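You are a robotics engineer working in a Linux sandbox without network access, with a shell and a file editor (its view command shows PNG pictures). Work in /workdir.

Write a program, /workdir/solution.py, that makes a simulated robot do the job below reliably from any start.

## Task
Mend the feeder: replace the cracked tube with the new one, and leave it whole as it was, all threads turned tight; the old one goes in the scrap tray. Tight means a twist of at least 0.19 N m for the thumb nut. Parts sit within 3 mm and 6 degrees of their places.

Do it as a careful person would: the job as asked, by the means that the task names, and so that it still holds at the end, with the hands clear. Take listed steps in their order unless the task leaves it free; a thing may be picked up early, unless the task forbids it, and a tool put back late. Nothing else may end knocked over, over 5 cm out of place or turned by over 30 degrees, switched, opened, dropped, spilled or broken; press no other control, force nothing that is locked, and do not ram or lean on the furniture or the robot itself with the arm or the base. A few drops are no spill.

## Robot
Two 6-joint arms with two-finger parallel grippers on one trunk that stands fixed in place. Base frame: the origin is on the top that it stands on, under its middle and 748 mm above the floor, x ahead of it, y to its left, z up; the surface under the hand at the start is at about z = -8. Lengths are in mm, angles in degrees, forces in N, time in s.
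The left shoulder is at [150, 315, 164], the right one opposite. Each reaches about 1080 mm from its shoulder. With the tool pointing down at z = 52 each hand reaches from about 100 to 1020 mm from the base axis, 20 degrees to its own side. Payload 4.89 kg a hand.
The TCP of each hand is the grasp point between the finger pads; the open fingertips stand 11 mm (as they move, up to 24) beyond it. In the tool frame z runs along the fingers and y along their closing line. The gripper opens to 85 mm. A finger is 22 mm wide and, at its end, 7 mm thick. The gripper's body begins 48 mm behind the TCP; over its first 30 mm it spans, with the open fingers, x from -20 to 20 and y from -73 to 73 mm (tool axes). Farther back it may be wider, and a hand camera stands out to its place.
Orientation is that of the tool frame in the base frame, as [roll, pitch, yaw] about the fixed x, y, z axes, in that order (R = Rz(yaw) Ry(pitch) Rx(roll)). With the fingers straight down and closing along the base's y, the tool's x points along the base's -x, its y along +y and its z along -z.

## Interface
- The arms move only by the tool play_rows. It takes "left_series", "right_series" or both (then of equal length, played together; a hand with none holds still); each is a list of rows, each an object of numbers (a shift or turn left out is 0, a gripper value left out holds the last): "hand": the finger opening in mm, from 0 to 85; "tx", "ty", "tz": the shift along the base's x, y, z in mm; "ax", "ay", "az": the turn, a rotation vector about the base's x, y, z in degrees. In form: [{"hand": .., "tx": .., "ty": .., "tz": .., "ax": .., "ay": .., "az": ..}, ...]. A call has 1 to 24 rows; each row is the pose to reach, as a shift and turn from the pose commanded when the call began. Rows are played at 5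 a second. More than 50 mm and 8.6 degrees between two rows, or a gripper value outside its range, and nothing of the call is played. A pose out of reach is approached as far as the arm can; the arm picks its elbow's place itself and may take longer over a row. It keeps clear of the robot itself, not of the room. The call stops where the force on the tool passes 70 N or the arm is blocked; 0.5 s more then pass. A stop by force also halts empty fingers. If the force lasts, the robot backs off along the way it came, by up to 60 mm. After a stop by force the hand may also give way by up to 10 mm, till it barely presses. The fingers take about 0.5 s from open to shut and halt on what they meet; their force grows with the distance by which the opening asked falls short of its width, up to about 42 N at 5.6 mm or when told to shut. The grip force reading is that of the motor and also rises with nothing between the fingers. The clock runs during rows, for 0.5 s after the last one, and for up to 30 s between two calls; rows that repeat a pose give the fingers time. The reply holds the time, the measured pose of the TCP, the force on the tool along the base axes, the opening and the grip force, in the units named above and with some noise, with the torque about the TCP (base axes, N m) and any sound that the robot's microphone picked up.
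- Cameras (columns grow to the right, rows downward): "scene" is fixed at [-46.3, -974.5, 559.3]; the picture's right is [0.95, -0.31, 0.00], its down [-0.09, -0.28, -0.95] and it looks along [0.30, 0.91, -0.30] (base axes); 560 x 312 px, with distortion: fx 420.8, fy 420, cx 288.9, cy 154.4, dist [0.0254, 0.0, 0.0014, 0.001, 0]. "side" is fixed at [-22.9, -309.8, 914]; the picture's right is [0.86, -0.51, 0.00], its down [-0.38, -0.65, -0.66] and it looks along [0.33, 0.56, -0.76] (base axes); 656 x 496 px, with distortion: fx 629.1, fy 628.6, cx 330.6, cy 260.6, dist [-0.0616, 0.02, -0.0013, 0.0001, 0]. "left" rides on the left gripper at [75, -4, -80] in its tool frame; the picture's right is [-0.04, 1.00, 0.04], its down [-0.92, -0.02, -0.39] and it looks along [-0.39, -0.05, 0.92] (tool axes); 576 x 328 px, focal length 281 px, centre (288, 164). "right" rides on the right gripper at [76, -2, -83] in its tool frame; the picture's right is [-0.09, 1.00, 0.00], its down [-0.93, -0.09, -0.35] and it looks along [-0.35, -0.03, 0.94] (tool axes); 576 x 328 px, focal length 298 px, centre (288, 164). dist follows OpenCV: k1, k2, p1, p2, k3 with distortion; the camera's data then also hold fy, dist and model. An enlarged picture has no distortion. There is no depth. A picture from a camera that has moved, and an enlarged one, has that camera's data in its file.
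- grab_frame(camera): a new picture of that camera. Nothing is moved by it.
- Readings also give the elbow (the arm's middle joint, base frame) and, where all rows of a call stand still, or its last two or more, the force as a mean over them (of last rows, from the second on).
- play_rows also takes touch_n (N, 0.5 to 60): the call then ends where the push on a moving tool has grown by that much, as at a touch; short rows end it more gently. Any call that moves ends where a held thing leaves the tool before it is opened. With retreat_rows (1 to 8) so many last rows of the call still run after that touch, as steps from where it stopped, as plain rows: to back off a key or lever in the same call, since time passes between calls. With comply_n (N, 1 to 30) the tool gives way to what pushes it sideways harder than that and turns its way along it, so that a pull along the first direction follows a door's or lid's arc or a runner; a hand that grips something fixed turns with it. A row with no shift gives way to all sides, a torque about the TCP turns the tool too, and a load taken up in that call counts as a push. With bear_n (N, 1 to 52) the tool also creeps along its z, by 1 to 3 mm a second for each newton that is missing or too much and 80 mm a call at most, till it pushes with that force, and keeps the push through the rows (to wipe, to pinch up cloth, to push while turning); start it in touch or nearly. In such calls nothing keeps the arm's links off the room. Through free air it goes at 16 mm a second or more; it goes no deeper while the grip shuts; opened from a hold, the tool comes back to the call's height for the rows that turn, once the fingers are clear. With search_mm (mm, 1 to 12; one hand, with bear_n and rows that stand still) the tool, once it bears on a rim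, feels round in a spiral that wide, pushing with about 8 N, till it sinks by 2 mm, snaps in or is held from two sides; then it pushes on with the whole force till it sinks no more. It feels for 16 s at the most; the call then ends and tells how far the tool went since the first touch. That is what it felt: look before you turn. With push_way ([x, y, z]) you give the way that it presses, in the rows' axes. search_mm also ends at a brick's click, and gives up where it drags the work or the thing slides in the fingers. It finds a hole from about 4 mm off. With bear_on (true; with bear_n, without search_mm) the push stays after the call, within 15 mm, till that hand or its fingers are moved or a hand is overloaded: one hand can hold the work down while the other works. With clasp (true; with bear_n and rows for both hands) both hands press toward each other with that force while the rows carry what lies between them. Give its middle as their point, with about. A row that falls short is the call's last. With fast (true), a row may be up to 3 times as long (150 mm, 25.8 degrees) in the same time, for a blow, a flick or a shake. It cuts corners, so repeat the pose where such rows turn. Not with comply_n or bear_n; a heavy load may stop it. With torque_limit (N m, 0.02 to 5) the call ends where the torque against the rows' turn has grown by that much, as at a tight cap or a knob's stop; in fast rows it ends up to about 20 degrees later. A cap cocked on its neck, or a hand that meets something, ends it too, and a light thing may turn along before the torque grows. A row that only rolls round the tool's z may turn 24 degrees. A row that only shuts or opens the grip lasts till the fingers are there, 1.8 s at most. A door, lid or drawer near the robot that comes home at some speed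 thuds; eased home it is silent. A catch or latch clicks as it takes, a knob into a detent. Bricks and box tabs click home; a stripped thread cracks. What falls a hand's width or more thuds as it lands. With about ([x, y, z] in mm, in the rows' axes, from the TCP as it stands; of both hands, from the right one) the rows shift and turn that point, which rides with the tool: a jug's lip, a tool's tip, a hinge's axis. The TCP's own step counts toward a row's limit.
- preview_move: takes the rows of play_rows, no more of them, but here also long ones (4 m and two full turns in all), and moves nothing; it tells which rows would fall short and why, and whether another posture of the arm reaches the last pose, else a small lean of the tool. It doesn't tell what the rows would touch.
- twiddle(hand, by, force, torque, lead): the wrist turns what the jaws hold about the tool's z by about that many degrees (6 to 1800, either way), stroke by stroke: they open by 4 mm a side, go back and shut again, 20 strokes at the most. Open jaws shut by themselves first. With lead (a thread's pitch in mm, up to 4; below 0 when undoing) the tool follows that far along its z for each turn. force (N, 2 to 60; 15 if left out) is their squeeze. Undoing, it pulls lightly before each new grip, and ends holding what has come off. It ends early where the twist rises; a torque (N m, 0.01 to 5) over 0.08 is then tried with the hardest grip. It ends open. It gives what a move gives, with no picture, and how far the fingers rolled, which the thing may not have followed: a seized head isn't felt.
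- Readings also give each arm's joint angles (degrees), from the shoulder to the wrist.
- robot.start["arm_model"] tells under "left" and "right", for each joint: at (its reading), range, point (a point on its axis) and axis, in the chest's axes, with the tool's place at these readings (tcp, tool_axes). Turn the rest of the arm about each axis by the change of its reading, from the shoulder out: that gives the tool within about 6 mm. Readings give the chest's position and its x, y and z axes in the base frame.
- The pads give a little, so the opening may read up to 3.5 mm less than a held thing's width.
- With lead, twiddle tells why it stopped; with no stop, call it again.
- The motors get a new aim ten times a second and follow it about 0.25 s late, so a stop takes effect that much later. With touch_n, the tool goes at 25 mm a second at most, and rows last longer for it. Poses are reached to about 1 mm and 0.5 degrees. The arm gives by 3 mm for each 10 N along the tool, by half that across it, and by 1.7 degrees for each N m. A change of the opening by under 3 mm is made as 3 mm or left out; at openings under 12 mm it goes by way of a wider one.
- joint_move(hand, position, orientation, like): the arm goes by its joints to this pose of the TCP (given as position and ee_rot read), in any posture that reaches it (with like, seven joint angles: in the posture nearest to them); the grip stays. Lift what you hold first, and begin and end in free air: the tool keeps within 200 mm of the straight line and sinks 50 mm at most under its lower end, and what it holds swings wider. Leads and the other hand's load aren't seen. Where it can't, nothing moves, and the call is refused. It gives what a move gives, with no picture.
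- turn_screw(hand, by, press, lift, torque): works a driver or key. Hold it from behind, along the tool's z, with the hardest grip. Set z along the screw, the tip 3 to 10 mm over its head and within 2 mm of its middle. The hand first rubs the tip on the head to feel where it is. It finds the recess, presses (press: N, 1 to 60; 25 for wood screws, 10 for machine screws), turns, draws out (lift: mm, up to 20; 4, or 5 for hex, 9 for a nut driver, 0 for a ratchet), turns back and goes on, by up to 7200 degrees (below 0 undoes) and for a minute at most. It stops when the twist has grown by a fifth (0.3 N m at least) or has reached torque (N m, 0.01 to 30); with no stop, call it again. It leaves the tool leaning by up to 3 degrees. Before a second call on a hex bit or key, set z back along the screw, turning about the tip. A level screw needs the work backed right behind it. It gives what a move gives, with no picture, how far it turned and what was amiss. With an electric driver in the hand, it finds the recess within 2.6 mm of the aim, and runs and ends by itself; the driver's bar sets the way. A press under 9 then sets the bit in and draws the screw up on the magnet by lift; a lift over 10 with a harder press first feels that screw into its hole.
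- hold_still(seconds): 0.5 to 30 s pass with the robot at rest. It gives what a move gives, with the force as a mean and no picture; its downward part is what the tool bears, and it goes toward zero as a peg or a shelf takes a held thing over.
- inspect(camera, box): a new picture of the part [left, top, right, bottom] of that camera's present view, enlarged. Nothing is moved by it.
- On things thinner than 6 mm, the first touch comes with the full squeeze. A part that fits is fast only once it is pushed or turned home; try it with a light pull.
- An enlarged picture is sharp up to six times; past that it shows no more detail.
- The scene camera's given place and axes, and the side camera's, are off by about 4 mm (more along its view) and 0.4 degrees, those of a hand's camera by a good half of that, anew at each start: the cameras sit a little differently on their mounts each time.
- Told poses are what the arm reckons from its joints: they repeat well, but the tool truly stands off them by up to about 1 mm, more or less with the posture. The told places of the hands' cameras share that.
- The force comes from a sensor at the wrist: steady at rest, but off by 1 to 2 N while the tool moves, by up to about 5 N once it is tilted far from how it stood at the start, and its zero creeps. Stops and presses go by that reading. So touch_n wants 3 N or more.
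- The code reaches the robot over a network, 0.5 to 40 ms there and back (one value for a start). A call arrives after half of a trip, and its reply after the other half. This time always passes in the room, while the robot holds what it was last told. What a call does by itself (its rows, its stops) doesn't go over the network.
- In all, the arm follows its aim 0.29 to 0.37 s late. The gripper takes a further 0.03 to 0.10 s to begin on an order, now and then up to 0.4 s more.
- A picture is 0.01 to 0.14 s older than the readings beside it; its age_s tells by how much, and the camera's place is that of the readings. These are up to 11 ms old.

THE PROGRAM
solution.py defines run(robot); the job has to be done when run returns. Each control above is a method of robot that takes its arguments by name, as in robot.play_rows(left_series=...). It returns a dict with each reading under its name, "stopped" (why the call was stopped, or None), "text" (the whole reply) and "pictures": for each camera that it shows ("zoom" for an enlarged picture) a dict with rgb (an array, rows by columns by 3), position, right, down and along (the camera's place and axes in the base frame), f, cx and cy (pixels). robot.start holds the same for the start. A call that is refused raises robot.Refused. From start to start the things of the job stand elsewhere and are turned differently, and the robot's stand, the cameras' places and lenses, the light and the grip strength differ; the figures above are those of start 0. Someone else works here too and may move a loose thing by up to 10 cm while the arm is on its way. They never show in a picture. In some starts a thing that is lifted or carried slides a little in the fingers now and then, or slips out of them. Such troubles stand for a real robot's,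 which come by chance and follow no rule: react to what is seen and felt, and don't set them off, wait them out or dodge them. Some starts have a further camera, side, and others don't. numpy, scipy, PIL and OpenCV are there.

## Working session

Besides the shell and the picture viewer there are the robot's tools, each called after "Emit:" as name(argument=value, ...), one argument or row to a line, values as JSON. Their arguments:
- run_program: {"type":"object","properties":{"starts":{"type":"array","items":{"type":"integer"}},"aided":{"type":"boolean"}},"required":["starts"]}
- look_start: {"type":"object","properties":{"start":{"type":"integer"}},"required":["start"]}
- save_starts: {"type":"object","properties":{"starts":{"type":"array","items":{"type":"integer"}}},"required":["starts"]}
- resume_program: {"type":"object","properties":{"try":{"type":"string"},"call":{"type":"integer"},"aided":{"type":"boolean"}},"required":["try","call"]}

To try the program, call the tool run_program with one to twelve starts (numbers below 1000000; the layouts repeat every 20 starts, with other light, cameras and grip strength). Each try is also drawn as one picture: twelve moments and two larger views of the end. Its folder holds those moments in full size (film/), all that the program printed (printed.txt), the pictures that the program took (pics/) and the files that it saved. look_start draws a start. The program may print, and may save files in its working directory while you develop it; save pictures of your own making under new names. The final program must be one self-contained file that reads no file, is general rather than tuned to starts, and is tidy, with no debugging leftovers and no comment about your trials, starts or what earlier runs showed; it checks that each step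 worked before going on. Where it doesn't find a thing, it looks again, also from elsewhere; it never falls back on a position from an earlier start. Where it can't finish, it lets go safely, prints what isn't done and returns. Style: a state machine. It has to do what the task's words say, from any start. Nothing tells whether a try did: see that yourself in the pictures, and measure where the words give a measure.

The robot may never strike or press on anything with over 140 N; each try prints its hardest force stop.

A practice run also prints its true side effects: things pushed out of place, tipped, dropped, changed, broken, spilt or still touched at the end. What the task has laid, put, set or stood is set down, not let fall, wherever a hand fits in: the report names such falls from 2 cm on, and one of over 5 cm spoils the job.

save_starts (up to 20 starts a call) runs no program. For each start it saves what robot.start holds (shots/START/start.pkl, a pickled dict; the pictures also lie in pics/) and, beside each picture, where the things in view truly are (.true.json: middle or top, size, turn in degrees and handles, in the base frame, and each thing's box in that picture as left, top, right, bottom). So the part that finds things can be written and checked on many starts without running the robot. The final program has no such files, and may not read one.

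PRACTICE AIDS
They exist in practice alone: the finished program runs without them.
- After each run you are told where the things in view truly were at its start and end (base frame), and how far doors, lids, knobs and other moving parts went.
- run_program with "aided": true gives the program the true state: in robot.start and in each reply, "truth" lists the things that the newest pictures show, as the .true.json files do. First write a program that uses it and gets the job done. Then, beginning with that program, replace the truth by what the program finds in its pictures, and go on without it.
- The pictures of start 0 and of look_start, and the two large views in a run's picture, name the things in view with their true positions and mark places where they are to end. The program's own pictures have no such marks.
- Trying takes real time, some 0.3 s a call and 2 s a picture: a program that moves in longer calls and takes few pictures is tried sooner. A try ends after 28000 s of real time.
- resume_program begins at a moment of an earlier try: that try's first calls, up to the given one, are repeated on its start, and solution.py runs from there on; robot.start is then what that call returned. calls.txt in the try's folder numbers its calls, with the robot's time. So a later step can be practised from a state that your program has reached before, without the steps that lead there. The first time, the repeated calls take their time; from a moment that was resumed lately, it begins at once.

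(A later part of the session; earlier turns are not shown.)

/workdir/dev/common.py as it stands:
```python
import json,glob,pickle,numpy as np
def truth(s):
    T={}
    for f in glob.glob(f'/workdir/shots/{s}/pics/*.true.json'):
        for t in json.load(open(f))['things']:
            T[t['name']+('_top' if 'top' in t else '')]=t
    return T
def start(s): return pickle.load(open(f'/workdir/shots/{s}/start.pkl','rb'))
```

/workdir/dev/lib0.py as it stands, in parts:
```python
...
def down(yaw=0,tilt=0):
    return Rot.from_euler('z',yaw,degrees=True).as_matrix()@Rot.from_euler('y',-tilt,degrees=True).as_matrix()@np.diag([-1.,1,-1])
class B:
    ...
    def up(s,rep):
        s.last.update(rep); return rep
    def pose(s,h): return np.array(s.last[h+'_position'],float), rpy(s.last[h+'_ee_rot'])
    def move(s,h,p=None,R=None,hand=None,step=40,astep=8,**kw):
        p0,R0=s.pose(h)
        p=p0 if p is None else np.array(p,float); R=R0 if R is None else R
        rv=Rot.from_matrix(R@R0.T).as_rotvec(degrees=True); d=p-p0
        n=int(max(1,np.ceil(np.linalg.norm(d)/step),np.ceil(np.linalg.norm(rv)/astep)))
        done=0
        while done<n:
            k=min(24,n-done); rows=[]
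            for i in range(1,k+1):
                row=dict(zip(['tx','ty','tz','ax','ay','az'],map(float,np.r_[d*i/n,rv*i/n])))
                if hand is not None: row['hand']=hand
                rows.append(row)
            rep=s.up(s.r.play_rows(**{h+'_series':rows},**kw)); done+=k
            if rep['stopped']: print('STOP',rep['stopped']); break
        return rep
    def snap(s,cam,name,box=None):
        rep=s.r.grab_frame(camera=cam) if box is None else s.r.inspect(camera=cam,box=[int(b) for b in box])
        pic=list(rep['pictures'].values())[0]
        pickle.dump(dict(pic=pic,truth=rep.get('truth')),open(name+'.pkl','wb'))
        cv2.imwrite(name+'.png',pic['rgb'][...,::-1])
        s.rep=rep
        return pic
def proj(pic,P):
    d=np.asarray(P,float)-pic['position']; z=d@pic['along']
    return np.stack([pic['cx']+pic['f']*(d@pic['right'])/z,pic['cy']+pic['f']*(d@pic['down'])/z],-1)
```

View /workdir/dev/t.png

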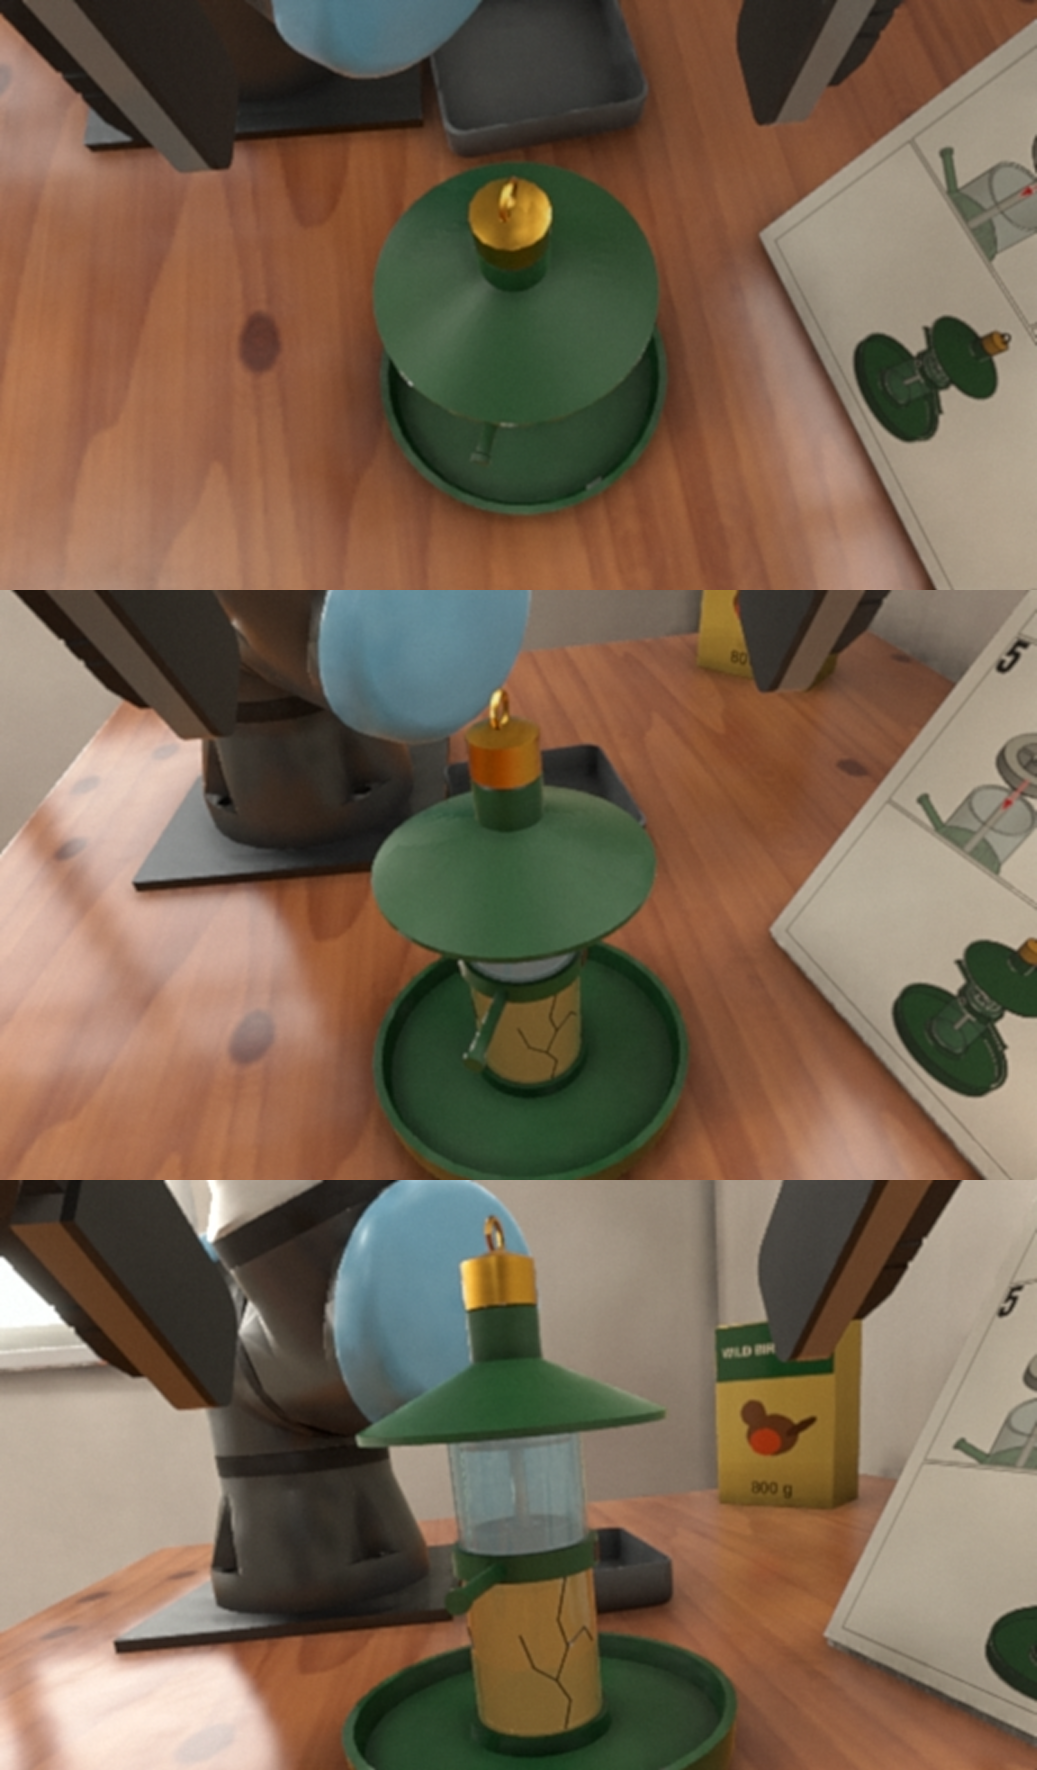

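View /workdir/runs/002_start0/leaf.png

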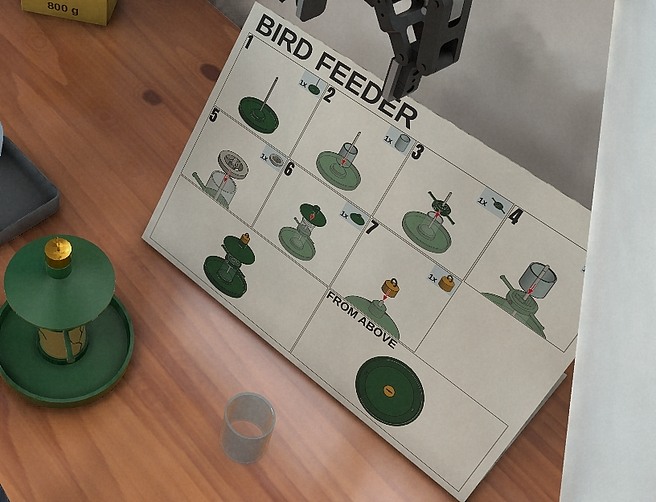

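```bash
cd /workdir; cat dev/lib0.py > solution.py; cat >> solution.py <<'E'
def brief(rep,h='right'):
    print('\n'.join(l for l in rep['text'].split('\n') if not l.startswith(('left_' if h=='right' else 'right_','chest',h+'_elbow',h+' joints'))),'| stopped',rep['stopped'],'\n')
def run(robot):
    b=B(robot)
    k=1/1.6
    for n,(u,v) in dict(p1=(258,110),p2=(342,160),p3=(430,222),p4=(530,295),p5=(225,172),p6=(303,230),p7=(385,298)).items():
        u=u*k+330.6-98.4*k; v=v*k+260.6-141.9*k
        b.snap('side',n,[u-45,v-35,u+45,v+35])
    b.snap('side','g1',[420,60,590,240])
    b.snap('scene','g2',[235,10,365,90])
    b.move('right',[300,0,330],down(90))
    brief(b.move('right',[209,158,230],down(90),hand=40))
    brief(b.move('right',[209,158,177],down(90),hand=40,step=10))
    b.snap('right','a0'); b.snap('scene','a1',[215,130,290,240])
    rep=b.up(robot.twiddle(hand='right',by=-720,force=30,torque=0.6,lead=-1.5)); brief(rep)
    b.snap('right','a2'); print([t for t in b.rep['truth'] if t['name'] in('thumb nut','feeder dish','feeder roof')])
    b.snap('scene','a3',[215,130,290,240])
E
cat > dev/mont.py <<'E'
import sys,cv2,numpy as np,glob
# usage: mont.py cols width files...
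cols=int(sys.argv[1]); W=int(sys.argv[2]); fs=sys.argv[3:]
ims=[]
for f in fs:
    flip=f.endswith(':r'); f=f[:-2] if flip else f
    im=cv2.imread(f)
    if flip: im=im[::-1,::-1]
    im=cv2.resize(im,(W,int(im.shape[0]*W/im.shape[1])),interpolation=cv2.INTER_AREA if W<im.shape[1] else cv2.INTER_CUBIC)
    p=f.split('/'); lab=p[-1][:-4]
    if len(set(x.split('/')[1] if '/' in x else '' for x in fs))>1 and len(p)>2: lab=p[1][4:]+' '+lab
    cv2.putText(im,lab,(3,14),0,0.45,(0,255,255),1); ims.append(im)
H=max(i.shape[0] for i in ims)
ims=[np.vstack([i,np.zeros((H-i.shape[0],W,3),np.uint8)]) for i in ims]
while len(ims)%cols: ims.append(np.zeros((H,W,3),np.uint8))
cv2.imwrite('/workdir/dev/t.png',np.vstack([np.hstack(ims[i:i+cols]) for i in range(0,len(ims),cols)]))
E
```

```text
(no output)
```

Emit:
run_program(
  starts=[0],
  aided=true,
)

```text
start 0: the program ran to its end; ended at 72 s after 17 calls; force stops 0; side effects: the hand isn't clear of feeder nut; picture: runs/003_start0/film.png
truly, at the start (base frame, mm): feeder dish middle [209.0, 158.0, 77.0], turned -110.0 degrees; new tube middle [308.0, -21.0, 20.0], turned 160.0 degrees; perch collar middle [209.0, 158.0, 69.0], turned -110.0 degrees; short tube middle [209.0, 158.0, 93.0], turned -110.0 degrees; feeder roof middle [209.0, 158.0, 132.0], turned -110.0 degrees; thumb nut middle [209.0, 158.0, 166.0], turned -110.0 degrees; cracked tube middle [209.0, 158.0, 36.0], turned -110.0 degrees; scrap tray top [228.0, 362.0, -4.0], turned -82.0 degrees; bird seed carton middle [477.0, 613.0, 80.0], turned -46.0 degrees; leaflet middle [489.0, 49.0, 122.0], turned -77.0 degrees; scrap tray middle [228.0, 362.0, 6.0], turned -82.0 degrees
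truly, at the end (base frame, mm): feeder dish middle [209.0, 158.0, 77.0], turned -110.0 degrees; new tube middle [308.0, -21.0, 20.0], turned 160.0 degrees; perch collar middle [209.0, 158.0, 69.0], turned -110.0 degrees; short tube middle [209.0, 158.0, 93.0], turned -110.0 degrees; feeder roof middle [209.0, 158.0, 132.0], turned -110.0 degrees; thumb nut middle [209.0, 158.0, 168.0], turned -112.0 degrees; cracked tube middle [209.0, 158.0, 36.0], turned -110.0 degrees; scrap tray top [228.0, 362.0, -4.0], turned -82.0 degrees; scrap tray middle [228.0, 362.0, 6.0], turned -82.0 degrees; leaflet middle [489.0, 49.0, 122.0], turned -77.0 degrees; bird seed carton middle [477.0, 613.0, 80.0], turned -46.0 degrees
clock: 5.3
right_position: [208.1, 158.0, 229.8]
right_ee_rot: [180.0, -0.1, -90.1]
right_contact_force: [0.1, -0.2, 0.2]
right_moment: [0.03, 0.03, 0.04]
right_finger_gap: 40.3
right_finger_force: 0.3
right_joint angles: [62.7, 14.1, 0.0, 91.3, 105.4, 90.1, -27.2] | stopped None 

clock: 7.1
right_position: [209.5, 157.6, 177.6]
right_ee_rot: [-180.0, 0.0, -89.6]
right_contact_force: [0.1, 0.1, 0.7]
right_moment: [-0.01, 0.04, 0.0]
right_finger_gap: 40.3
right_finger_force: 0.1
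right_joint angles: [62.5, 16.4, 0.0, 96.4, 112.9, 90.0, -27.9] | stopped None 

clock: 72.1
right_position: [208.8, 157.4, 180.7]
right_ee_rot: [-179.7, 0.6, -89.6]
right_contact_force: [-0.2, 0.0, 0.0]
right_mean force: [-0.13, 0.02, 0.11]
right_moment: [-0.03, -0.01, 0.01]
right_finger_gap: 35.1
right_finger_force: 0.0
right_joint angles: [62.6, 15.9, 0.0, 96.8, 113.4, 90.0, -27.8]
fingers rolled: -720.0
strokes: 6 | stopped None 

[{'name': 'feeder dish', 'centre': [209.0, 158.0, 77.0], 'size': [145.0, 142.0, 171.0], 'yaw': -110.0, 'tilt': 0, 'foot_top_z': [-8.0, 163.0]}, {'name': 'feeder roof', 'centre': [209.0, 158.0, 132.0], 'size': [104.0, 104.0, 39.0], 'yaw': -110.0, 'tilt': 0, 'foot_top_z': [113.0, 152.0]}, {'name': 'thumb nut', 'centre': [209.0, 158.0, 168.0], 'size': [24.0, 24.0, 28.0], 'yaw': -112.0, 'tilt': 0, 'foot_top_z': [154.0, 182.0]}]
```

```bash
cd /workdir; r=runs/003_start0; python3 dev/mont.py 3 600 $r/p{1,2,3,4,5,6,7}.png $r/g1.png $r/g2.png $r/a0.png:r $r/a1.png $r/a2.png:r
```

```text
(no output)
```

View /workdir/dev/t.png

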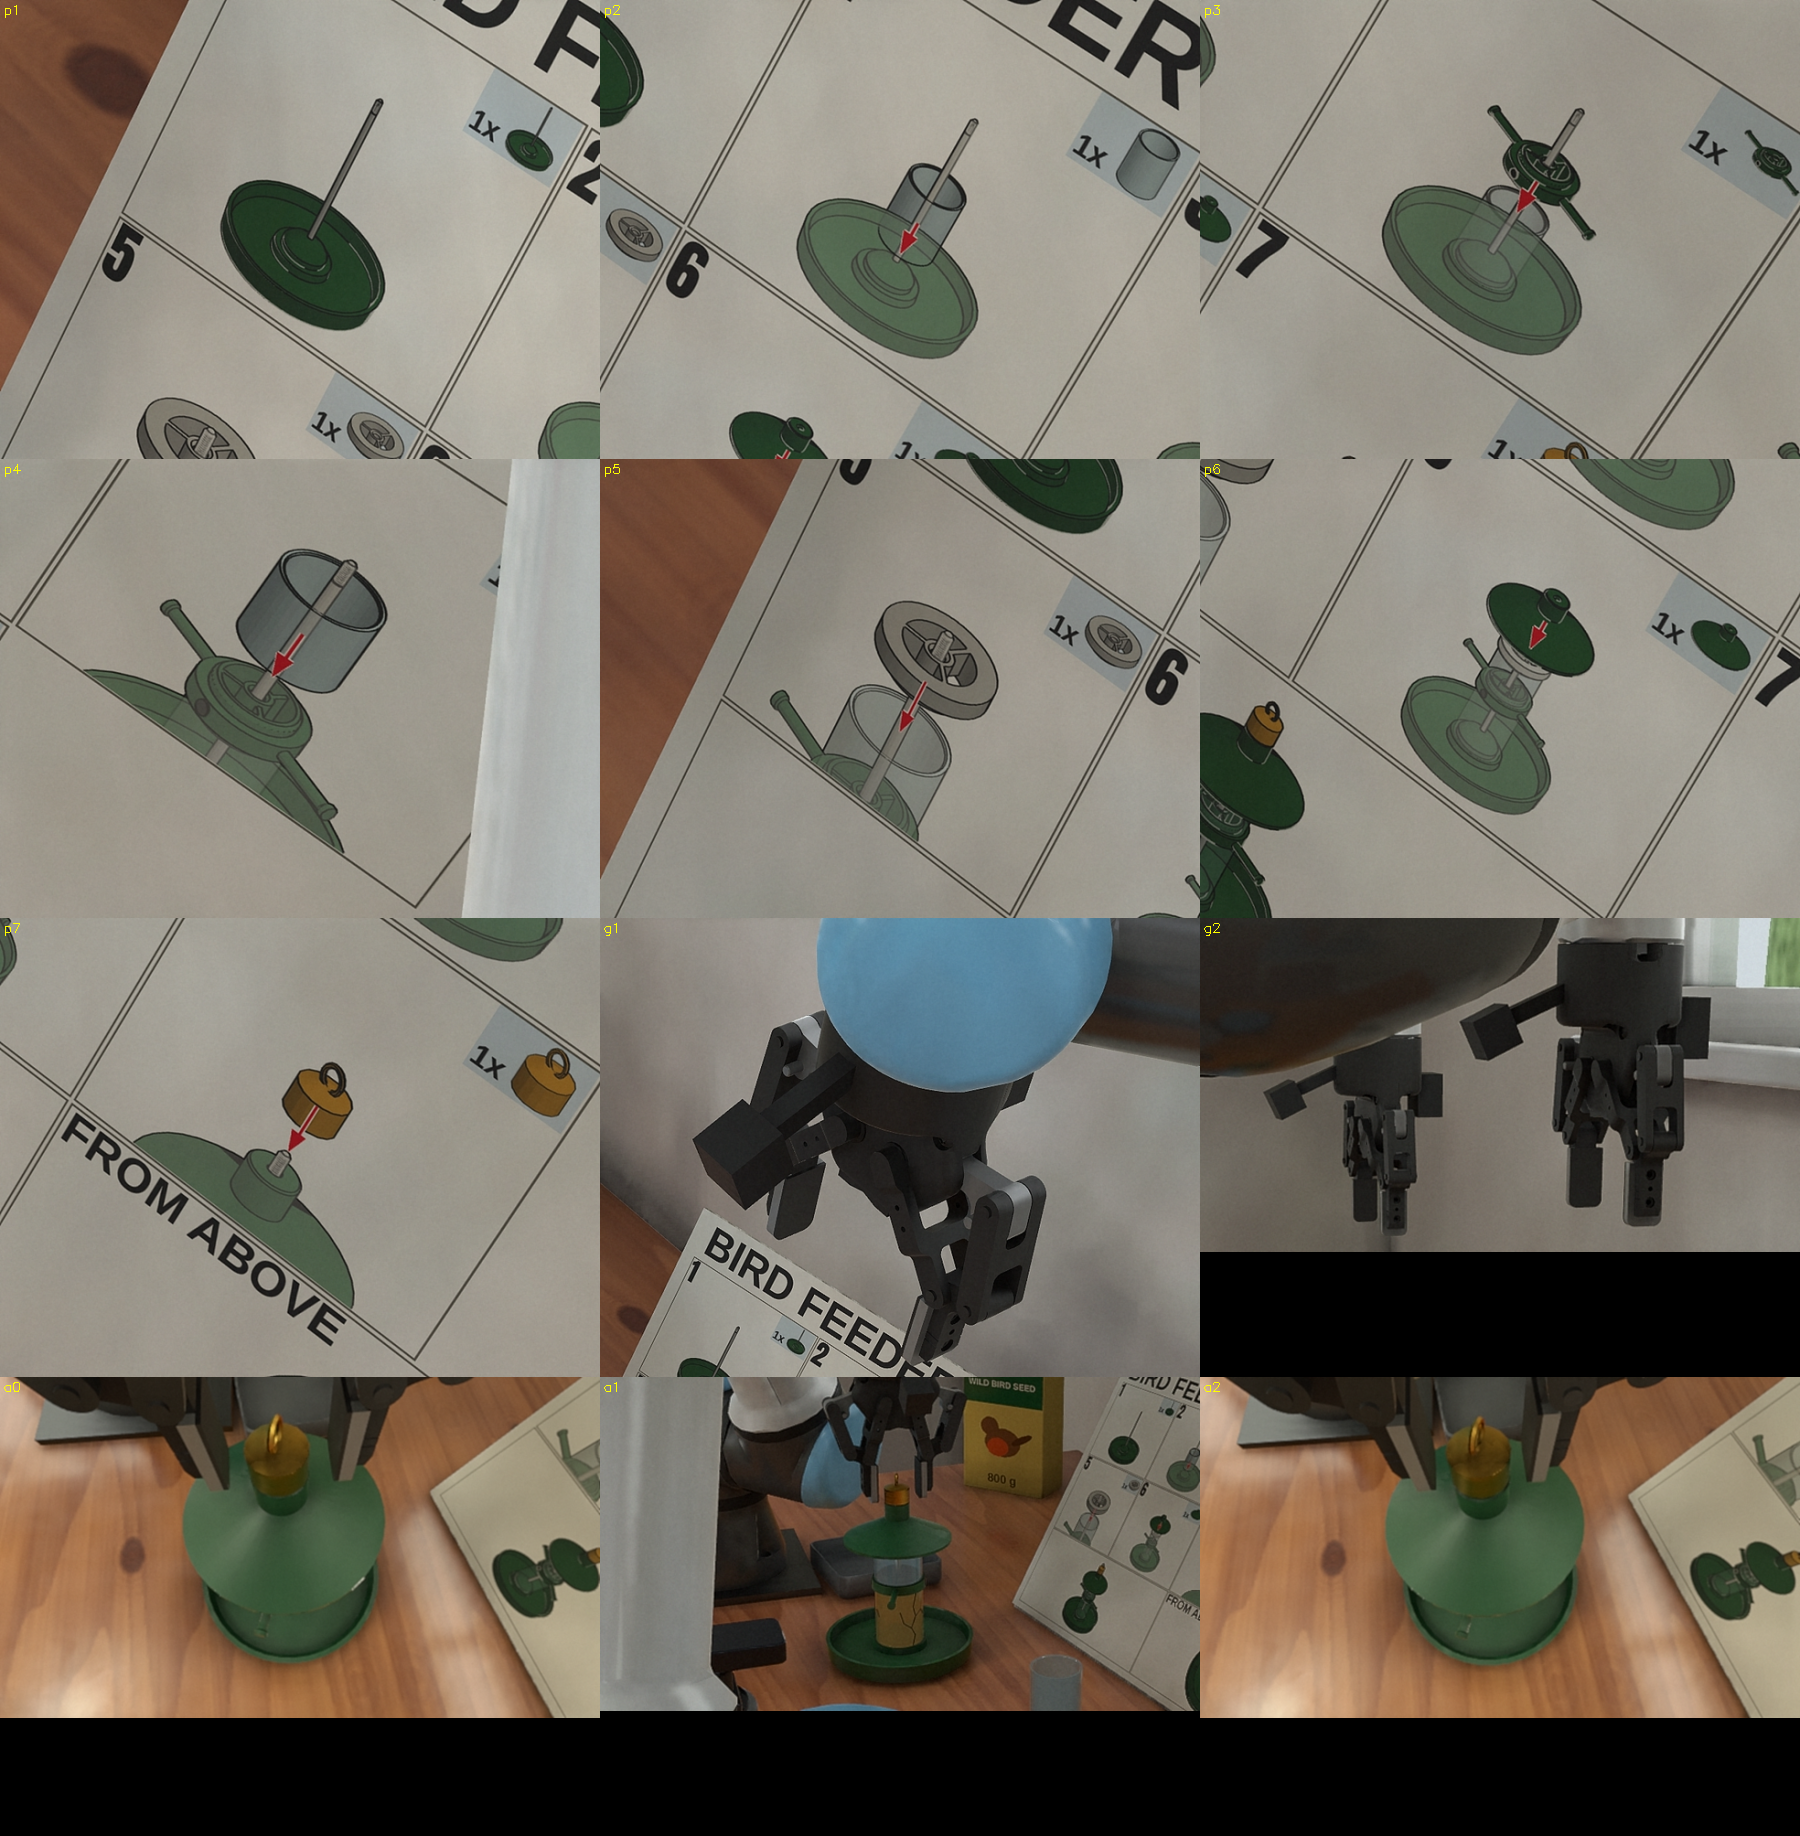

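```bash
cd /workdir; cat >> dev/lib0.py <<'E'
def brief(rep,h='right'):
    print(' ; '.join(l.replace(h+'_','') for l in rep['text'].split('\n') if not l.startswith(('left_' if h=='right' else 'right_','chest',h+'_elbow',h+' joints',h+'_joint'))),'| stopped',rep['stopped'])
def tr(b,*names):
    for t in b.rep['truth']:
        if any(n in t['name'] for n in names) and 'centre' in t: print('   T',t['name'],t['centre'],t['yaw'],t['tilt'],t['foot_top_z'])
E
cat dev/lib0.py > solution.py; cat >> solution.py <<'E'
def run(robot):
    b=B(robot)
    b.up(robot.hold_still(seconds=0.5))
    brief(b.move('right',[209,158,177],down(90),step=10))
    for i in range(3):
        rep=b.up(robot.twiddle(hand='right',by=-1080,force=30,lead=-1.0)); brief(rep)
        b.snap('right',f'a{i}'); tr(b,'nut','dish','roof')
        if rep['right_finger_gap']<28: break
E
```

```text
(no output)
```

Emit:
resume_program(
  try="003_start0",
  call=15,
  aided=true,
)

```text
start 0: the program ran to its end; ended at 256 s after 8 calls; force stops 0; side effects: feeder nut is still touched; picture: runs/004_start0/film.png
truly, at the start (base frame, mm): feeder dish middle [209.0, 158.0, 77.0], turned -110.0 degrees; new tube middle [308.0, -21.0, 20.0], turned 160.0 degrees; perch collar middle [209.0, 158.0, 69.0], turned -110.0 degrees; short tube middle [209.0, 158.0, 93.0], turned -110.0 degrees; feeder roof middle [209.0, 158.0, 132.0], turned -110.0 degrees; thumb nut middle [209.0, 158.0, 166.0], turned -110.0 degrees; cracked tube middle [209.0, 158.0, 36.0], turned -110.0 degrees; scrap tray top [228.0, 362.0, -4.0], turned -82.0 degrees; bird seed carton middle [477.0, 613.0, 80.0], turned -46.0 degrees; leaflet middle [489.0, 49.0, 122.0], turned -77.0 degrees; scrap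 tray middle [228.0, 362.0, 6.0], turned -82.0 degrees
truly, at the end (base frame, mm): feeder dish middle [209.0, 157.0, 77.0], turned -93.0 degrees; new tube middle [308.0, -21.0, 20.0], turned 160.0 degrees; perch collar middle [208.0, 157.0, 69.0], turned -96.0 degrees; short tube middle [208.0, 157.0, 93.0], turned -96.0 degrees; feeder roof middle [208.0, 157.0, 132.0], turned -96.0 degrees; thumb nut middle [209.0, 157.0, 178.0], turned -173.0 degrees; cracked tube middle [208.0, 157.0, 36.0], turned -96.0 degrees; scrap tray top [228.0, 362.0, -4.0], turned -82.0 degrees; scrap tray middle [228.0, 362.0, 6.0], turned -82.0 degrees; leaflet middle [489.0, 49.0, 122.0], turned -77.0 degrees; bird seed carton middle [477.0, 613.0, 80.0], turned -46.0 degrees
clock: 74.0 ; position: [208.7, 157.5, 177.3] ; ee_rot: [-179.9, 0.1, -90.2] ; contact_force: [0.0, -0.4, 0.6] ; moment: [0.04, 0.02, 0.01] ; finger_gap: 35.1 ; finger_force: 0.1 | stopped None
clock: 138.3 ; position: [208.7, 157.3, 179.6] ; ee_rot: [-180.0, 0.5, 29.7] ; contact_force: [-0.3, 0.0, 0.3] ; mean force: [-0.23, -0.08, 0.23] ; moment: [-0.01, -0.06, 0.01] ; finger_gap: 35.1 ; finger_force: 0.1 ; fingers rolled: -840.0 ; strokes: 6 | stopped None
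   T feeder dish [209.0, 158.0, 77.0] -110.0 0 [-8.0, 163.0]
   T feeder roof [209.0, 158.0, 132.0] -110.0 0 [113.0, 152.0]
   T thumb nut [209.0, 158.0, 170.0] 6.0 0 [156.0, 184.0]
clock: 200.1 ; position: [209.3, 157.6, 181.4] ; ee_rot: [179.8, 0.1, 29.2] ; contact_force: [0.1, 0.1, -0.2] ; mean force: [-0.11, 0.03, -0.08] ; moment: [-0.02, 0.01, 0.03] ; finger_gap: 35.1 ; finger_force: 0.1 ; fingers rolled: -720.0 ; strokes: 5 | stopped None
   T feeder dish [209.0, 158.0, 77.0] -110.0 0 [-8.0, 163.0]
   T feeder roof [209.0, 157.0, 132.0] -110.0 0 [113.0, 152.0]
   T thumb nut [209.0, 158.0, 172.0] 5.0 0 [158.0, 186.0]
clock: 255.8 ; position: [207.7, 156.2, 187.7] ; ee_rot: [179.6, -0.3, 36.6] ; contact_force: [0.1, -0.5, -0.8] ; moment: [0.05, 0.04, 0.01] ; finger_gap: 23.7 ; finger_force: 41.4 ; fingers rolled: -541.0 ; strokes: 6 ; stopped: it has come off its thread and is still held | stopped it has come off its thread and is still held
   T feeder dish [209.0, 157.0, 77.0] -93.0 0 [-8.0, 163.0]
   T feeder roof [208.0, 157.0, 132.0] -96.0 0 [113.0, 152.0]
   T thumb nut [209.0, 157.0, 178.0] -173.0 0 [164.0, 192.0]
```

```bash
cd /workdir; cat dev/lib0.py > solution.py; cat >> solution.py <<'E'
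def zoom(b,name,P,mm):
    p,R=b.pose('right')
    s=b.cam
    pic=dict(position=p+R@s['p'],right=R@s['r'],down=R@s['d'],along=R@s['a'],f=s['f'],cx=288,cy=164)
    u,v=proj(pic,P); h=mm*s['f']/((np.array(P)-pic['position'])@pic['along'])
    return b.snap('right',name,[max(0,u-h*1.756),max(0,v-h),min(576,u+h*1.756),min(328,v+h)])
def run(robot):
    b=B(robot)
    b.up(robot.hold_still(seconds=0.5))
    pic=b.snap('right','n0'); p,R=b.pose('right')
    b.cam=dict(p=R.T@(pic['position']-p),r=R.T@pic['right'],d=R.T@pic['down'],a=R.T@pic['along'],f=pic['f'])
    brief(b.move('right',[209,157,225],down(90),step=10))
    brief(b.up(robot.hold_still(seconds=0.5)))
    for i in range(3): brief(b.move('right',[209,157,225],down(90)))
    zoom(b,'n1',[209,157,160],25)
    brief(b.move('right',[220,20,225],down(90)))
    brief(b.move('right',[220,20,30],down(90)))
    brief(b.up(robot.hold_still(seconds=0.5)))
    brief(b.move('right',[220,20,5],down(90),step=2,touch_n=4))
    brief(b.move('right',hand=45))
    b.move('right',[220,20,225],down(90))
    b.move('right',[209,157,225],down(90))
    brief(b.move('right',[209,157,160],down(90),step=20))
    brief(b.move('right',hand=0))
    b.snap('right','n2')
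    brief(b.move('right',[209,157,230],down(90),step=8))
    brief(b.up(robot.hold_still(seconds=0.5)))
    b.snap('right','n3'); tr(b,'roof','ring','nut','dish')
    b.move('right',[220,-120,230],down(90))
    b.move('right',[220,-120,50],down(90))
    brief(b.move('right',[220,-120,25],down(90),step=2,touch_n=4))
    brief(b.move('right',hand=70))
    b.move('right',[220,-70,90],down(90))
    zoom(b,'n4',[220,-120,31],20); tr(b,'roof')
    b.move('right',[220,-70,230],down(90))
    b.move('right',[209,205,215],down(90))
    zoom(b,'n5',[209,157,125],35); tr(b,'ring','dish')
E
```

```text
(no output)
```

Emit:
resume_program(
  try="004_start0",
  call=22,
  aided=true,
)

```text
start 0: the program ran to its end; ended at 300 s after 31 calls; force stops 0; side effects: none; picture: runs/005_start0/film.png
truly, at the start (base frame, mm): feeder dish middle [209.0, 158.0, 77.0], turned -110.0 degrees; new tube middle [308.0, -21.0, 20.0], turned 160.0 degrees; perch collar middle [209.0, 158.0, 69.0], turned -110.0 degrees; short tube middle [209.0, 158.0, 93.0], turned -110.0 degrees; feeder roof middle [209.0, 158.0, 132.0], turned -110.0 degrees; thumb nut middle [209.0, 158.0, 166.0], turned -110.0 degrees; cracked tube middle [209.0, 158.0, 36.0], turned -110.0 degrees; scrap tray top [228.0, 362.0, -4.0], turned -82.0 degrees; bird seed carton middle [477.0, 613.0, 80.0], turned -46.0 degrees; leaflet middle [489.0, 49.0, 122.0], turned -77.0 degrees; scrap tray middle [228.0, 362.0, 6.0], turned -82.0 degrees
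truly, at the end (base frame, mm): feeder dish middle [209.0, 157.0, 77.0], turned -93.0 degrees; new tube middle [308.0, -21.0, 20.0], turned 160.0 degrees; perch collar middle [208.0, 157.0, 69.0], turned -96.0 degrees; short tube middle [208.0, 157.0, 93.0], turned -96.0 degrees; top ring middle [208.0, 157.0, 114.0], turned -96.0 degrees; feeder roof middle [220.0, -119.0, 11.0], turned -96.0 degrees; thumb nut middle [233.0, 19.0, 6.0], turned 66.0 degrees; cracked tube middle [208.0, 157.0, 36.0], turned -96.0 degrees; scrap tray top [228.0, 362.0, -4.0], turned -82.0 degrees; scrap tray middle [228.0, 362.0, 6.0], turned -82.0 degrees; bird seed carton middle [477.0, 613.0, 80.0], turned -46.0 degrees; leaflet middle [489.0, 49.0, 122.0], turned -77.0 degrees
ght hand): the force on the tool changed by as much as was asked; the commanded pose now lies on the row's line, as far along as the tool got
clock: 278.7 ; position: [219.7, 20.1, 43.6] ; ee_rot: [179.9, 0.2, -90.1] ; contact_force: [0.0, 0.1, 0.0] ; mean force: [0.03, -0.12, 0.34] ; moment: [-0.02, 0.01, 0.03] ; finger_gap: 44.7 ; finger_force: 0.0 | stopped None
clock: 283.2 ; position: [209.0, 156.7, 160.4] ; ee_rot: [-179.8, -0.1, -90.1] ; contact_force: [0.0, -0.3, 0.1] ; moment: [0.04, 0.02, 0.02] ; finger_gap: 44.7 ; finger_force: 0.0 | stopped None
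clock: 284.9 ; position: [209.0, 156.7, 160.6] ; ee_rot: [179.8, 0.1, -90.1] ; contact_force: [0.2, 0.0, 0.2] ; mean force: [-0.17, -0.17, 0.36] ; moment: [-0.03, 0.04, 0.01] ; finger_gap: 23.7 ; finger_force: 41.6 | stopped None
clock: 287.4 ; position: [209.2, 157.2, 229.8] ; ee_rot: [-179.8, -0.1, -90.1] ; contact_force: [-0.2, 0.0, -1.2] ; moment: [-0.01, -0.01, 0.0] ; finger_gap: 23.7 ; finger_force: 42.1 | stopped None
clock: 288.4 ; position: [209.2, 157.2, 229.7] ; ee_rot: [-179.8, -0.1, -90.1] ; contact_force: [-0.3, -0.2, -1.1] ; mean force: [-0.18, -0.08, -1.01] ; moment: [0.02, -0.03, 0.01] ; finger_gap: 23.7 ; finger_force: 41.6 | stopped None
   T feeder dish [209.0, 157.0, 77.0] -93.0 0 [-8.0, 163.0]
   T feeder roof [209.0, 158.0, 201.0] -96.0 0 [181.0, 222.0]
   T thumb nut [233.0, 19.0, 6.0] 66.0 0 [-8.0, 20.0]
STOP stopped in row 8 (right hand): the force on the tool changed by as much as was asked; the commanded pose now lies on the row's line, as far along as the tool got
clock: 294.3 ; position: [220.7, -119.6, 39.5] ; ee_rot: [-180.0, -0.1, -90.1] ; contact_force: [0.3, 0.1, 0.6] ; moment: [0.04, 0.09, 0.02] ; finger_gap: 23.7 ; finger_force: 42.2 ; stopped in row 8 (right hand): the force on the tool changed by as much as was asked; the commanded pose now lies on the row's line, as far along as the tool got | stopped stopped in row 8 (right hand): the force on the tool changed by as much as was asked; the commanded pose now lies on the row's line, as far along as the tool got
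clock: 295.5 ; position: [220.6, -119.7, 39.4] ; ee_rot: [-180.0, -0.1, -90.1] ; contact_force: [-0.1, -0.1, 0.5] ; mean force: [-0.11, -0.11, 0.35] ; moment: [0.01, 0.02, 0.03] ; finger_gap: 69.9 ; finger_force: 0.0 | stopped None
   T feeder roof [220.0, -119.0, 11.0] -96.0 0 [-8.0, 31.0]
   T feeder dish [209.0, 157.0, 77.0] -93.0 0 [-8.0, 163.0]
   T top ring [208.0, 157.0, 114.0] -96.0 0 [107.0, 120.0]
```

```bash
cat /workdir/runs/004_start0/calls.txt | tail -4
```

```text
20 200.1 s twiddle
21 200.2 s grab_frame
22 255.8 s twiddle
23 255.8 s grab_frame
```

```bash
cd /workdir; r=runs/005_start0; cut -c1-260 $r/printed.txt | head -14; python3 dev/mont.py 3 576 $r/n{0,1,2,3,4,5}.png:r; tail -3 $r/calls.txt
```

```text
clock: 260.7 ; position: [208.8, 157.2, 224.9] ; ee_rot: [-179.9, -0.2, -89.7] ; contact_force: [0.2, -0.6, -0.6] ; moment: [0.08, 0.05, -0.01] ; finger_gap: 23.7 ; finger_force: 42.2 | stopped None
clock: 261.7 ; position: [208.9, 157.2, 224.8] ; ee_rot: [-179.9, -0.2, -89.6] ; contact_force: [0.1, -0.6, -0.5] ; mean force: [0.06, -0.43, -0.67] ; moment: [0.07, 0.04, 0.0] ; finger_gap: 23.7 ; finger_force: 41.8 | stopped None
clock: 262.6 ; position: [209.1, 157.2, 225.8] ; ee_rot: [179.6, 0.0, -90.1] ; contact_force: [-0.2, -0.3, -0.5] ; moment: [0.05, -0.01, 0.01] ; finger_gap: 23.7 ; finger_force: 41.4 | stopped None
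clock: 263.4 ; position: [209.1, 157.2, 224.7] ; ee_rot: [-179.7, 0.3, -90.1] ; contact_force: [-0.4, -0.4, -0.8] ; moment: [0.05, -0.02, 0.02] ; finger_gap: 23.7 ; finger_force: 41.8 | stopped None
clock: 264.3 ; position: [208.7, 156.3, 225.1] ; ee_rot: [-179.9, -0.2, -90.1] ; contact_force: [0.0, -0.3, -0.8] ; moment: [0.01, 0.03, 0.01] ; finger_gap: 23.7 ; finger_force: 42.2 | stopped None
clock: 265.8 ; position: [219.9, 19.7, 224.6] ; ee_rot: [179.9, -0.1, -90.1] ; contact_force: [-0.1, 0.2, -0.7] ; moment: [-0.04, 0.04, 0.03] ; finger_gap: 23.7 ; finger_force: 42.0 | stopped None
STOP stopped in row 3 (right hand): the held thing left the tool; the commanded pose is now the measured one
clock: 267.1 ; position: [220.6, 20.2, 120.5] ; ee_rot: [179.9, 0.1, -90.1] ; contact_force: [-0.1, 0.0, 0.3] ; moment: [0.01, 0.0, 0.02] ; finger_gap: 0.0 ; finger_force: 33.7 ; heard: thud ; stopped in row 3 (right hand): the held thing left the tool; the co
clock: 268.1 ; position: [220.6, 20.2, 120.5] ; ee_rot: [179.9, 0.2, -90.1] ; contact_force: [-0.1, -0.1, 0.2] ; mean force: [-0.03, -0.09, 0.19] ; moment: [0.02, 0.02, 0.02] ; finger_gap: 0.0 ; finger_force: 33.7 | stopped None
STOP stopped in row 17 (right hand): the force on the tool changed by as much as was asked; the commanded pose now lies on the row's line, as far along as the tool got
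clock: 277.4 ; position: [219.7, 20.1, 43.6] ; ee_rot: [179.9, 0.2, -90.1] ; contact_force: [-0.1, -0.3, 1.2] ; moment: [-0.01, 0.03, 0.01] ; finger_gap: 0.0 ; finger_force: 32.4 ; stopped in row 17 (right hand): the force on the tool changed by as much as was
clock: 278.7 ; position: [219.7, 20.1, 43.6] ; ee_rot: [179.9, 0.2, -90.1] ; contact_force: [0.0, 0.1, 0.0] ; mean force: [0.03, -0.12, 0.34] ; moment: [-0.02, 0.01, 0.03] ; finger_gap: 44.7 ; finger_force: 0.0 | stopped None
clock: 283.2 ; position: [209.0, 156.7, 160.4] ; ee_rot: [-179.8, -0.1, -90.1] ; contact_force: [0.0, -0.3, 0.1] ; moment: [0.04, 0.02, 0.02] ; finger_gap: 44.7 ; finger_force: 0.0 | stopped None
clock: 284.9 ; position: [209.0, 156.7, 160.6] ; ee_rot: [179.8, 0.1, -90.1] ; contact_force: [0.2, 0.0, 0.2] ; mean force: [-0.17, -0.17, 0.36] ; moment: [-0.03, 0.04, 0.01] ; finger_gap: 23.7 ; finger_force: 41.6 | stopped None
51 298.1 s play_rows
52 300.2 s play_rows
53 300.2 s inspect
```

View /workdir/dev/t.png

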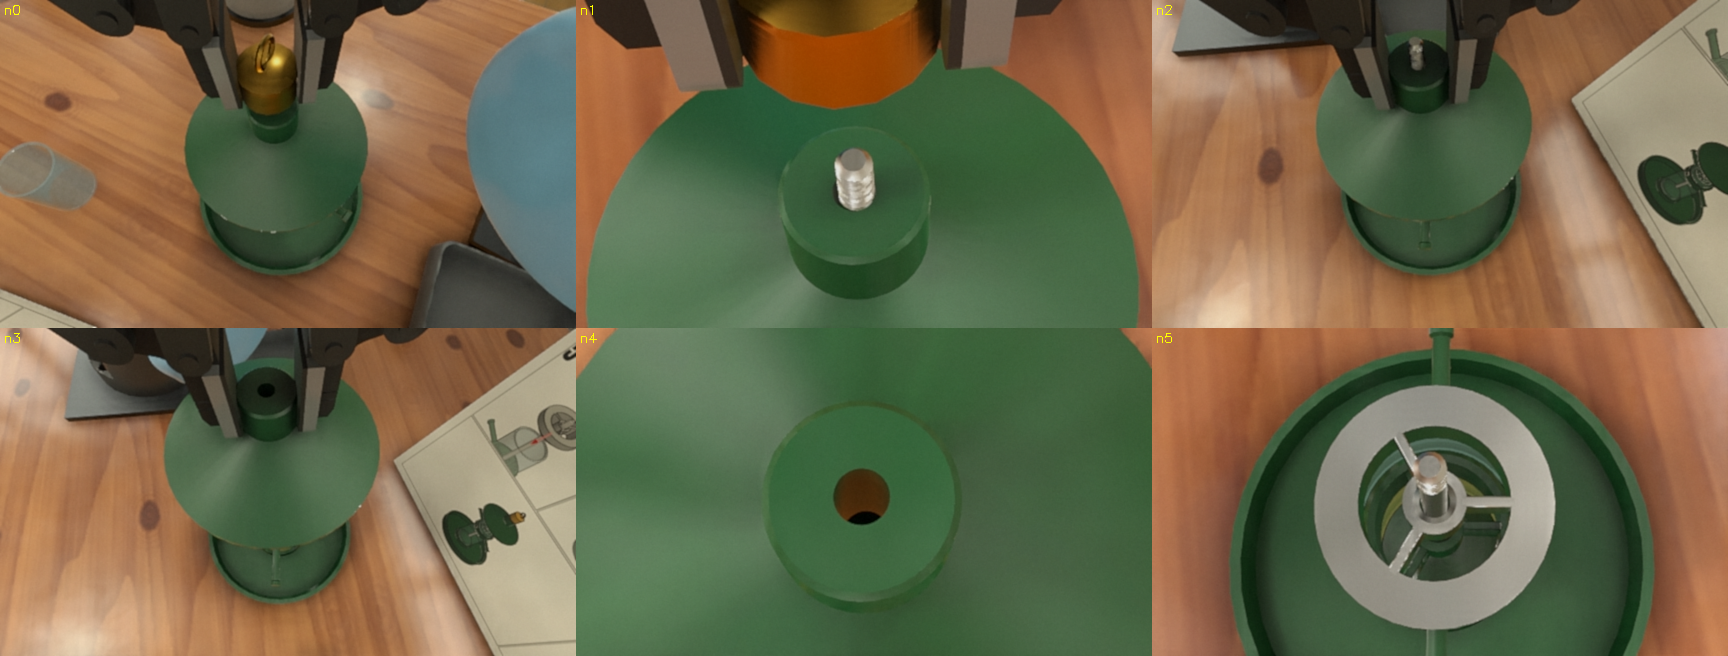

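```bash
cd /workdir
cat >> dev/lib0.py <<'E'
def mount(b):
    pic=b.snap('right','m0'); p,R=b.pose('right')
    b.cam=dict(p=R.T@(pic['position']-p),r=R.T@pic['right'],d=R.T@pic['down'],a=R.T@pic['along'],f=pic['f'])
def zoom(b,name,P,mm):
    p,R=b.pose('right')
    s=b.cam
    pic=dict(position=p+R@s['p'],right=R@s['r'],down=R@s['d'],along=R@s['a'],f=s['f'],cx=288,cy=164)
    u,v=proj(pic,P); h=mm*s['f']/((np.array(P)-pic['position'])@pic['along'])
    return b.snap('right',name,[max(0,u-h*1.756),max(0,v-h),min(576,u+h*1.756),min(328,v+h)])
def sb(rep,tag=''):
    print(tag,rep['clock'],rep['right_position'],rep['right_ee_rot'],'F',rep.get('right_mean force',rep['right_contact_force']),'M',rep['right_moment'],'g',rep['right_finger_gap'],rep['right_finger_force'],rep.get('heard',''),(rep['stopped'] or '')[:70])
    return rep
E
sed -i "s/if rep\['stopped'\]: print('STOP',rep\['stopped'\]); break/if rep['stopped']: print('STOP',rep['stopped'][:70]); break/" dev/lib0.py
cat dev/lib0.py > solution.py; cat >> solution.py <<'E'
def run(robot):
    b=B(robot); M=lambda *a,**k:b.move('right',*a,**k)
    b.up(robot.hold_still(seconds=0.5)); mount(b)
    X,Y=208.5,157
    D=down(90)
    M([X,Y,200],D,hand=70); sb(M([X,Y,134],D,step=20)); sb(M(hand=0),'ring'); b.snap('right','r0')
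    sb(M([X,Y,200],D,step=15)); b.snap('right','r1')
    M([330,130,200],D); M([330,130,27],D); sb(M([330,130,10],D,step=2,touch_n=4)); M(hand=70); M([330,130,200],D)
    M([X,Y,200],D); sb(M([X,Y,122],D,step=20)); sb(M(hand=0),'short'); b.snap('right','s0')
    sb(M([X,Y,222],D,step=20)); b.snap('right','s1')
    M([330,230,222],D); M([330,230,48],D); sb(M([330,230,30],D,step=2,touch_n=4)); M(hand=70); M([330,230,200],D)
    M([X,Y+45,190],D); zoom(b,'c0',[X,Y,75],35); tr(b,'ring','short','collar')
    T=down(0,-45)
    T=down(165,45)
    M([X+40,Y-10,220],T,hand=75); M([X+45,Y-12,135],T); b.snap('right','c1'); zoom(b,'c2',[X,Y,70],25)
E
```

```text
(no output)
```

Emit:
resume_program(
  try="005_start0",
  call=53,
  aided=true,
)

```text
start 0: the program ran to its end; ended at 327 s after 30 calls; force stops 1, the hardest at 96 N; side effects: none; picture: runs/006_start0/film.png
truly, at the start (base frame, mm): feeder dish middle [209.0, 158.0, 77.0], turned -110.0 degrees; new tube middle [308.0, -21.0, 20.0], turned 160.0 degrees; perch collar middle [209.0, 158.0, 69.0], turned -110.0 degrees; short tube middle [209.0, 158.0, 93.0], turned -110.0 degrees; feeder roof middle [209.0, 158.0, 132.0], turned -110.0 degrees; thumb nut middle [209.0, 158.0, 166.0], turned -110.0 degrees; cracked tube middle [209.0, 158.0, 36.0], turned -110.0 degrees; scrap tray top [228.0, 362.0, -4.0], turned -82.0 degrees; bird seed carton middle [477.0, 613.0, 80.0], turned -46.0 degrees; leaflet middle [489.0, 49.0, 122.0], turned -77.0 degrees; scrap tray middle [228.0, 362.0, 6.0], turned -82.0 degrees
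truly, at the end (base frame, mm): feeder dish middle [216.0, 6.0, 77.0], turned -96.0 degrees; new tube middle [313.0, -35.0, 20.0], turned -170.0 degrees; perch collar middle [217.0, 5.0, 69.0], turned -99.0 degrees; short tube middle [217.0, 6.0, 93.0], turned -92.0 degrees; feeder roof middle [217.0, 6.0, 132.0], turned -86.0 degrees; thumb nut middle [223.0, -93.0, 6.0], turned 29.0 degrees; cracked tube middle [217.0, 7.0, 36.0], turned -100.0 degrees; scrap tray top [228.0, 362.0, -4.0], turned -82.0 degrees; scrap tray middle [228.0, 362.0, 6.0], turned -82.0 degrees; leaflet middle [496.0, 48.0, 122.0], turned -79.0 degrees; bird seed carton middle [477.0, 613.0, 80.0], turned -46.0 degrees
 295.6 [208.9, 157.2, 134.5] [-179.6, -0.1, -89.9] F [-0.3, -0.4, 0.5] M [0.05, -0.02, 0.05] g 70.5 0.0  
ring 296.8 [208.9, 157.2, 134.7] [-179.5, 0.0, -89.9] F [-0.38, -0.39, 0.6] M [0.06, 0.0, 0.05] g 0.0 33.1  
 298.5 [207.8, 157.6, 200.1] [-180.0, 0.1, -89.9] F [-0.1, 0.0, -0.4] M [-0.03, 0.0, 0.0] g 0.0 33.1  
STOP stopped in row 8 (right hand): the force on the tool changed by as muc
 303.8 [330.5, 130.9, 15.7] [-179.9, -0.1, -89.9] F [-0.5, -0.4, 0.8] M [0.06, -0.06, 0.03] g 0.0 32.8  stopped in row 8 (right hand): the force on the tool changed by as muc
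 309.6 [209.0, 157.4, 121.4] [-179.9, 0.2, -89.9] F [-0.4, -0.2, 0.5] M [0.01, -0.03, 0.02] g 70.5 0.1  
short 310.8 [209.0, 157.4, 121.5] [-179.9, 0.2, -90.0] F [-0.39, -0.15, 0.46] M [0.04, -0.04, 0.02] g 0.0 33.8  
 312.7 [208.6, 156.3, 222.1] [-179.9, 0.2, -90.0] F [-0.1, -0.2, -0.3] M [0.01, 0.0, 0.01] g 0.0 33.0  
 318.5 [329.9, 230.0, 30.3] [-179.6, 0.4, -90.0] F [-0.4, 0.2, 0.2] M [-0.04, -0.03, 0.03] g 0.0 33.4  
   T perch collar [217.0, 5.0, 69.0] -99.0 0 [59.0, 79.0]
   T short tube [217.0, 6.0, 93.0] -92.0 0 [74.0, 113.0]
```

```bash
cd /workdir; r=$(ls -d runs/* | tail -1); python3 dev/mont.py 3 576 $r/{r0,r1,s0,s1,c0,c1,c2}.png:r $r/film/11*.png; tail -3 $r/calls.txt
```

```text
81 326.9 s play_rows
82 327.0 s grab_frame
83 327.0 s inspect
```

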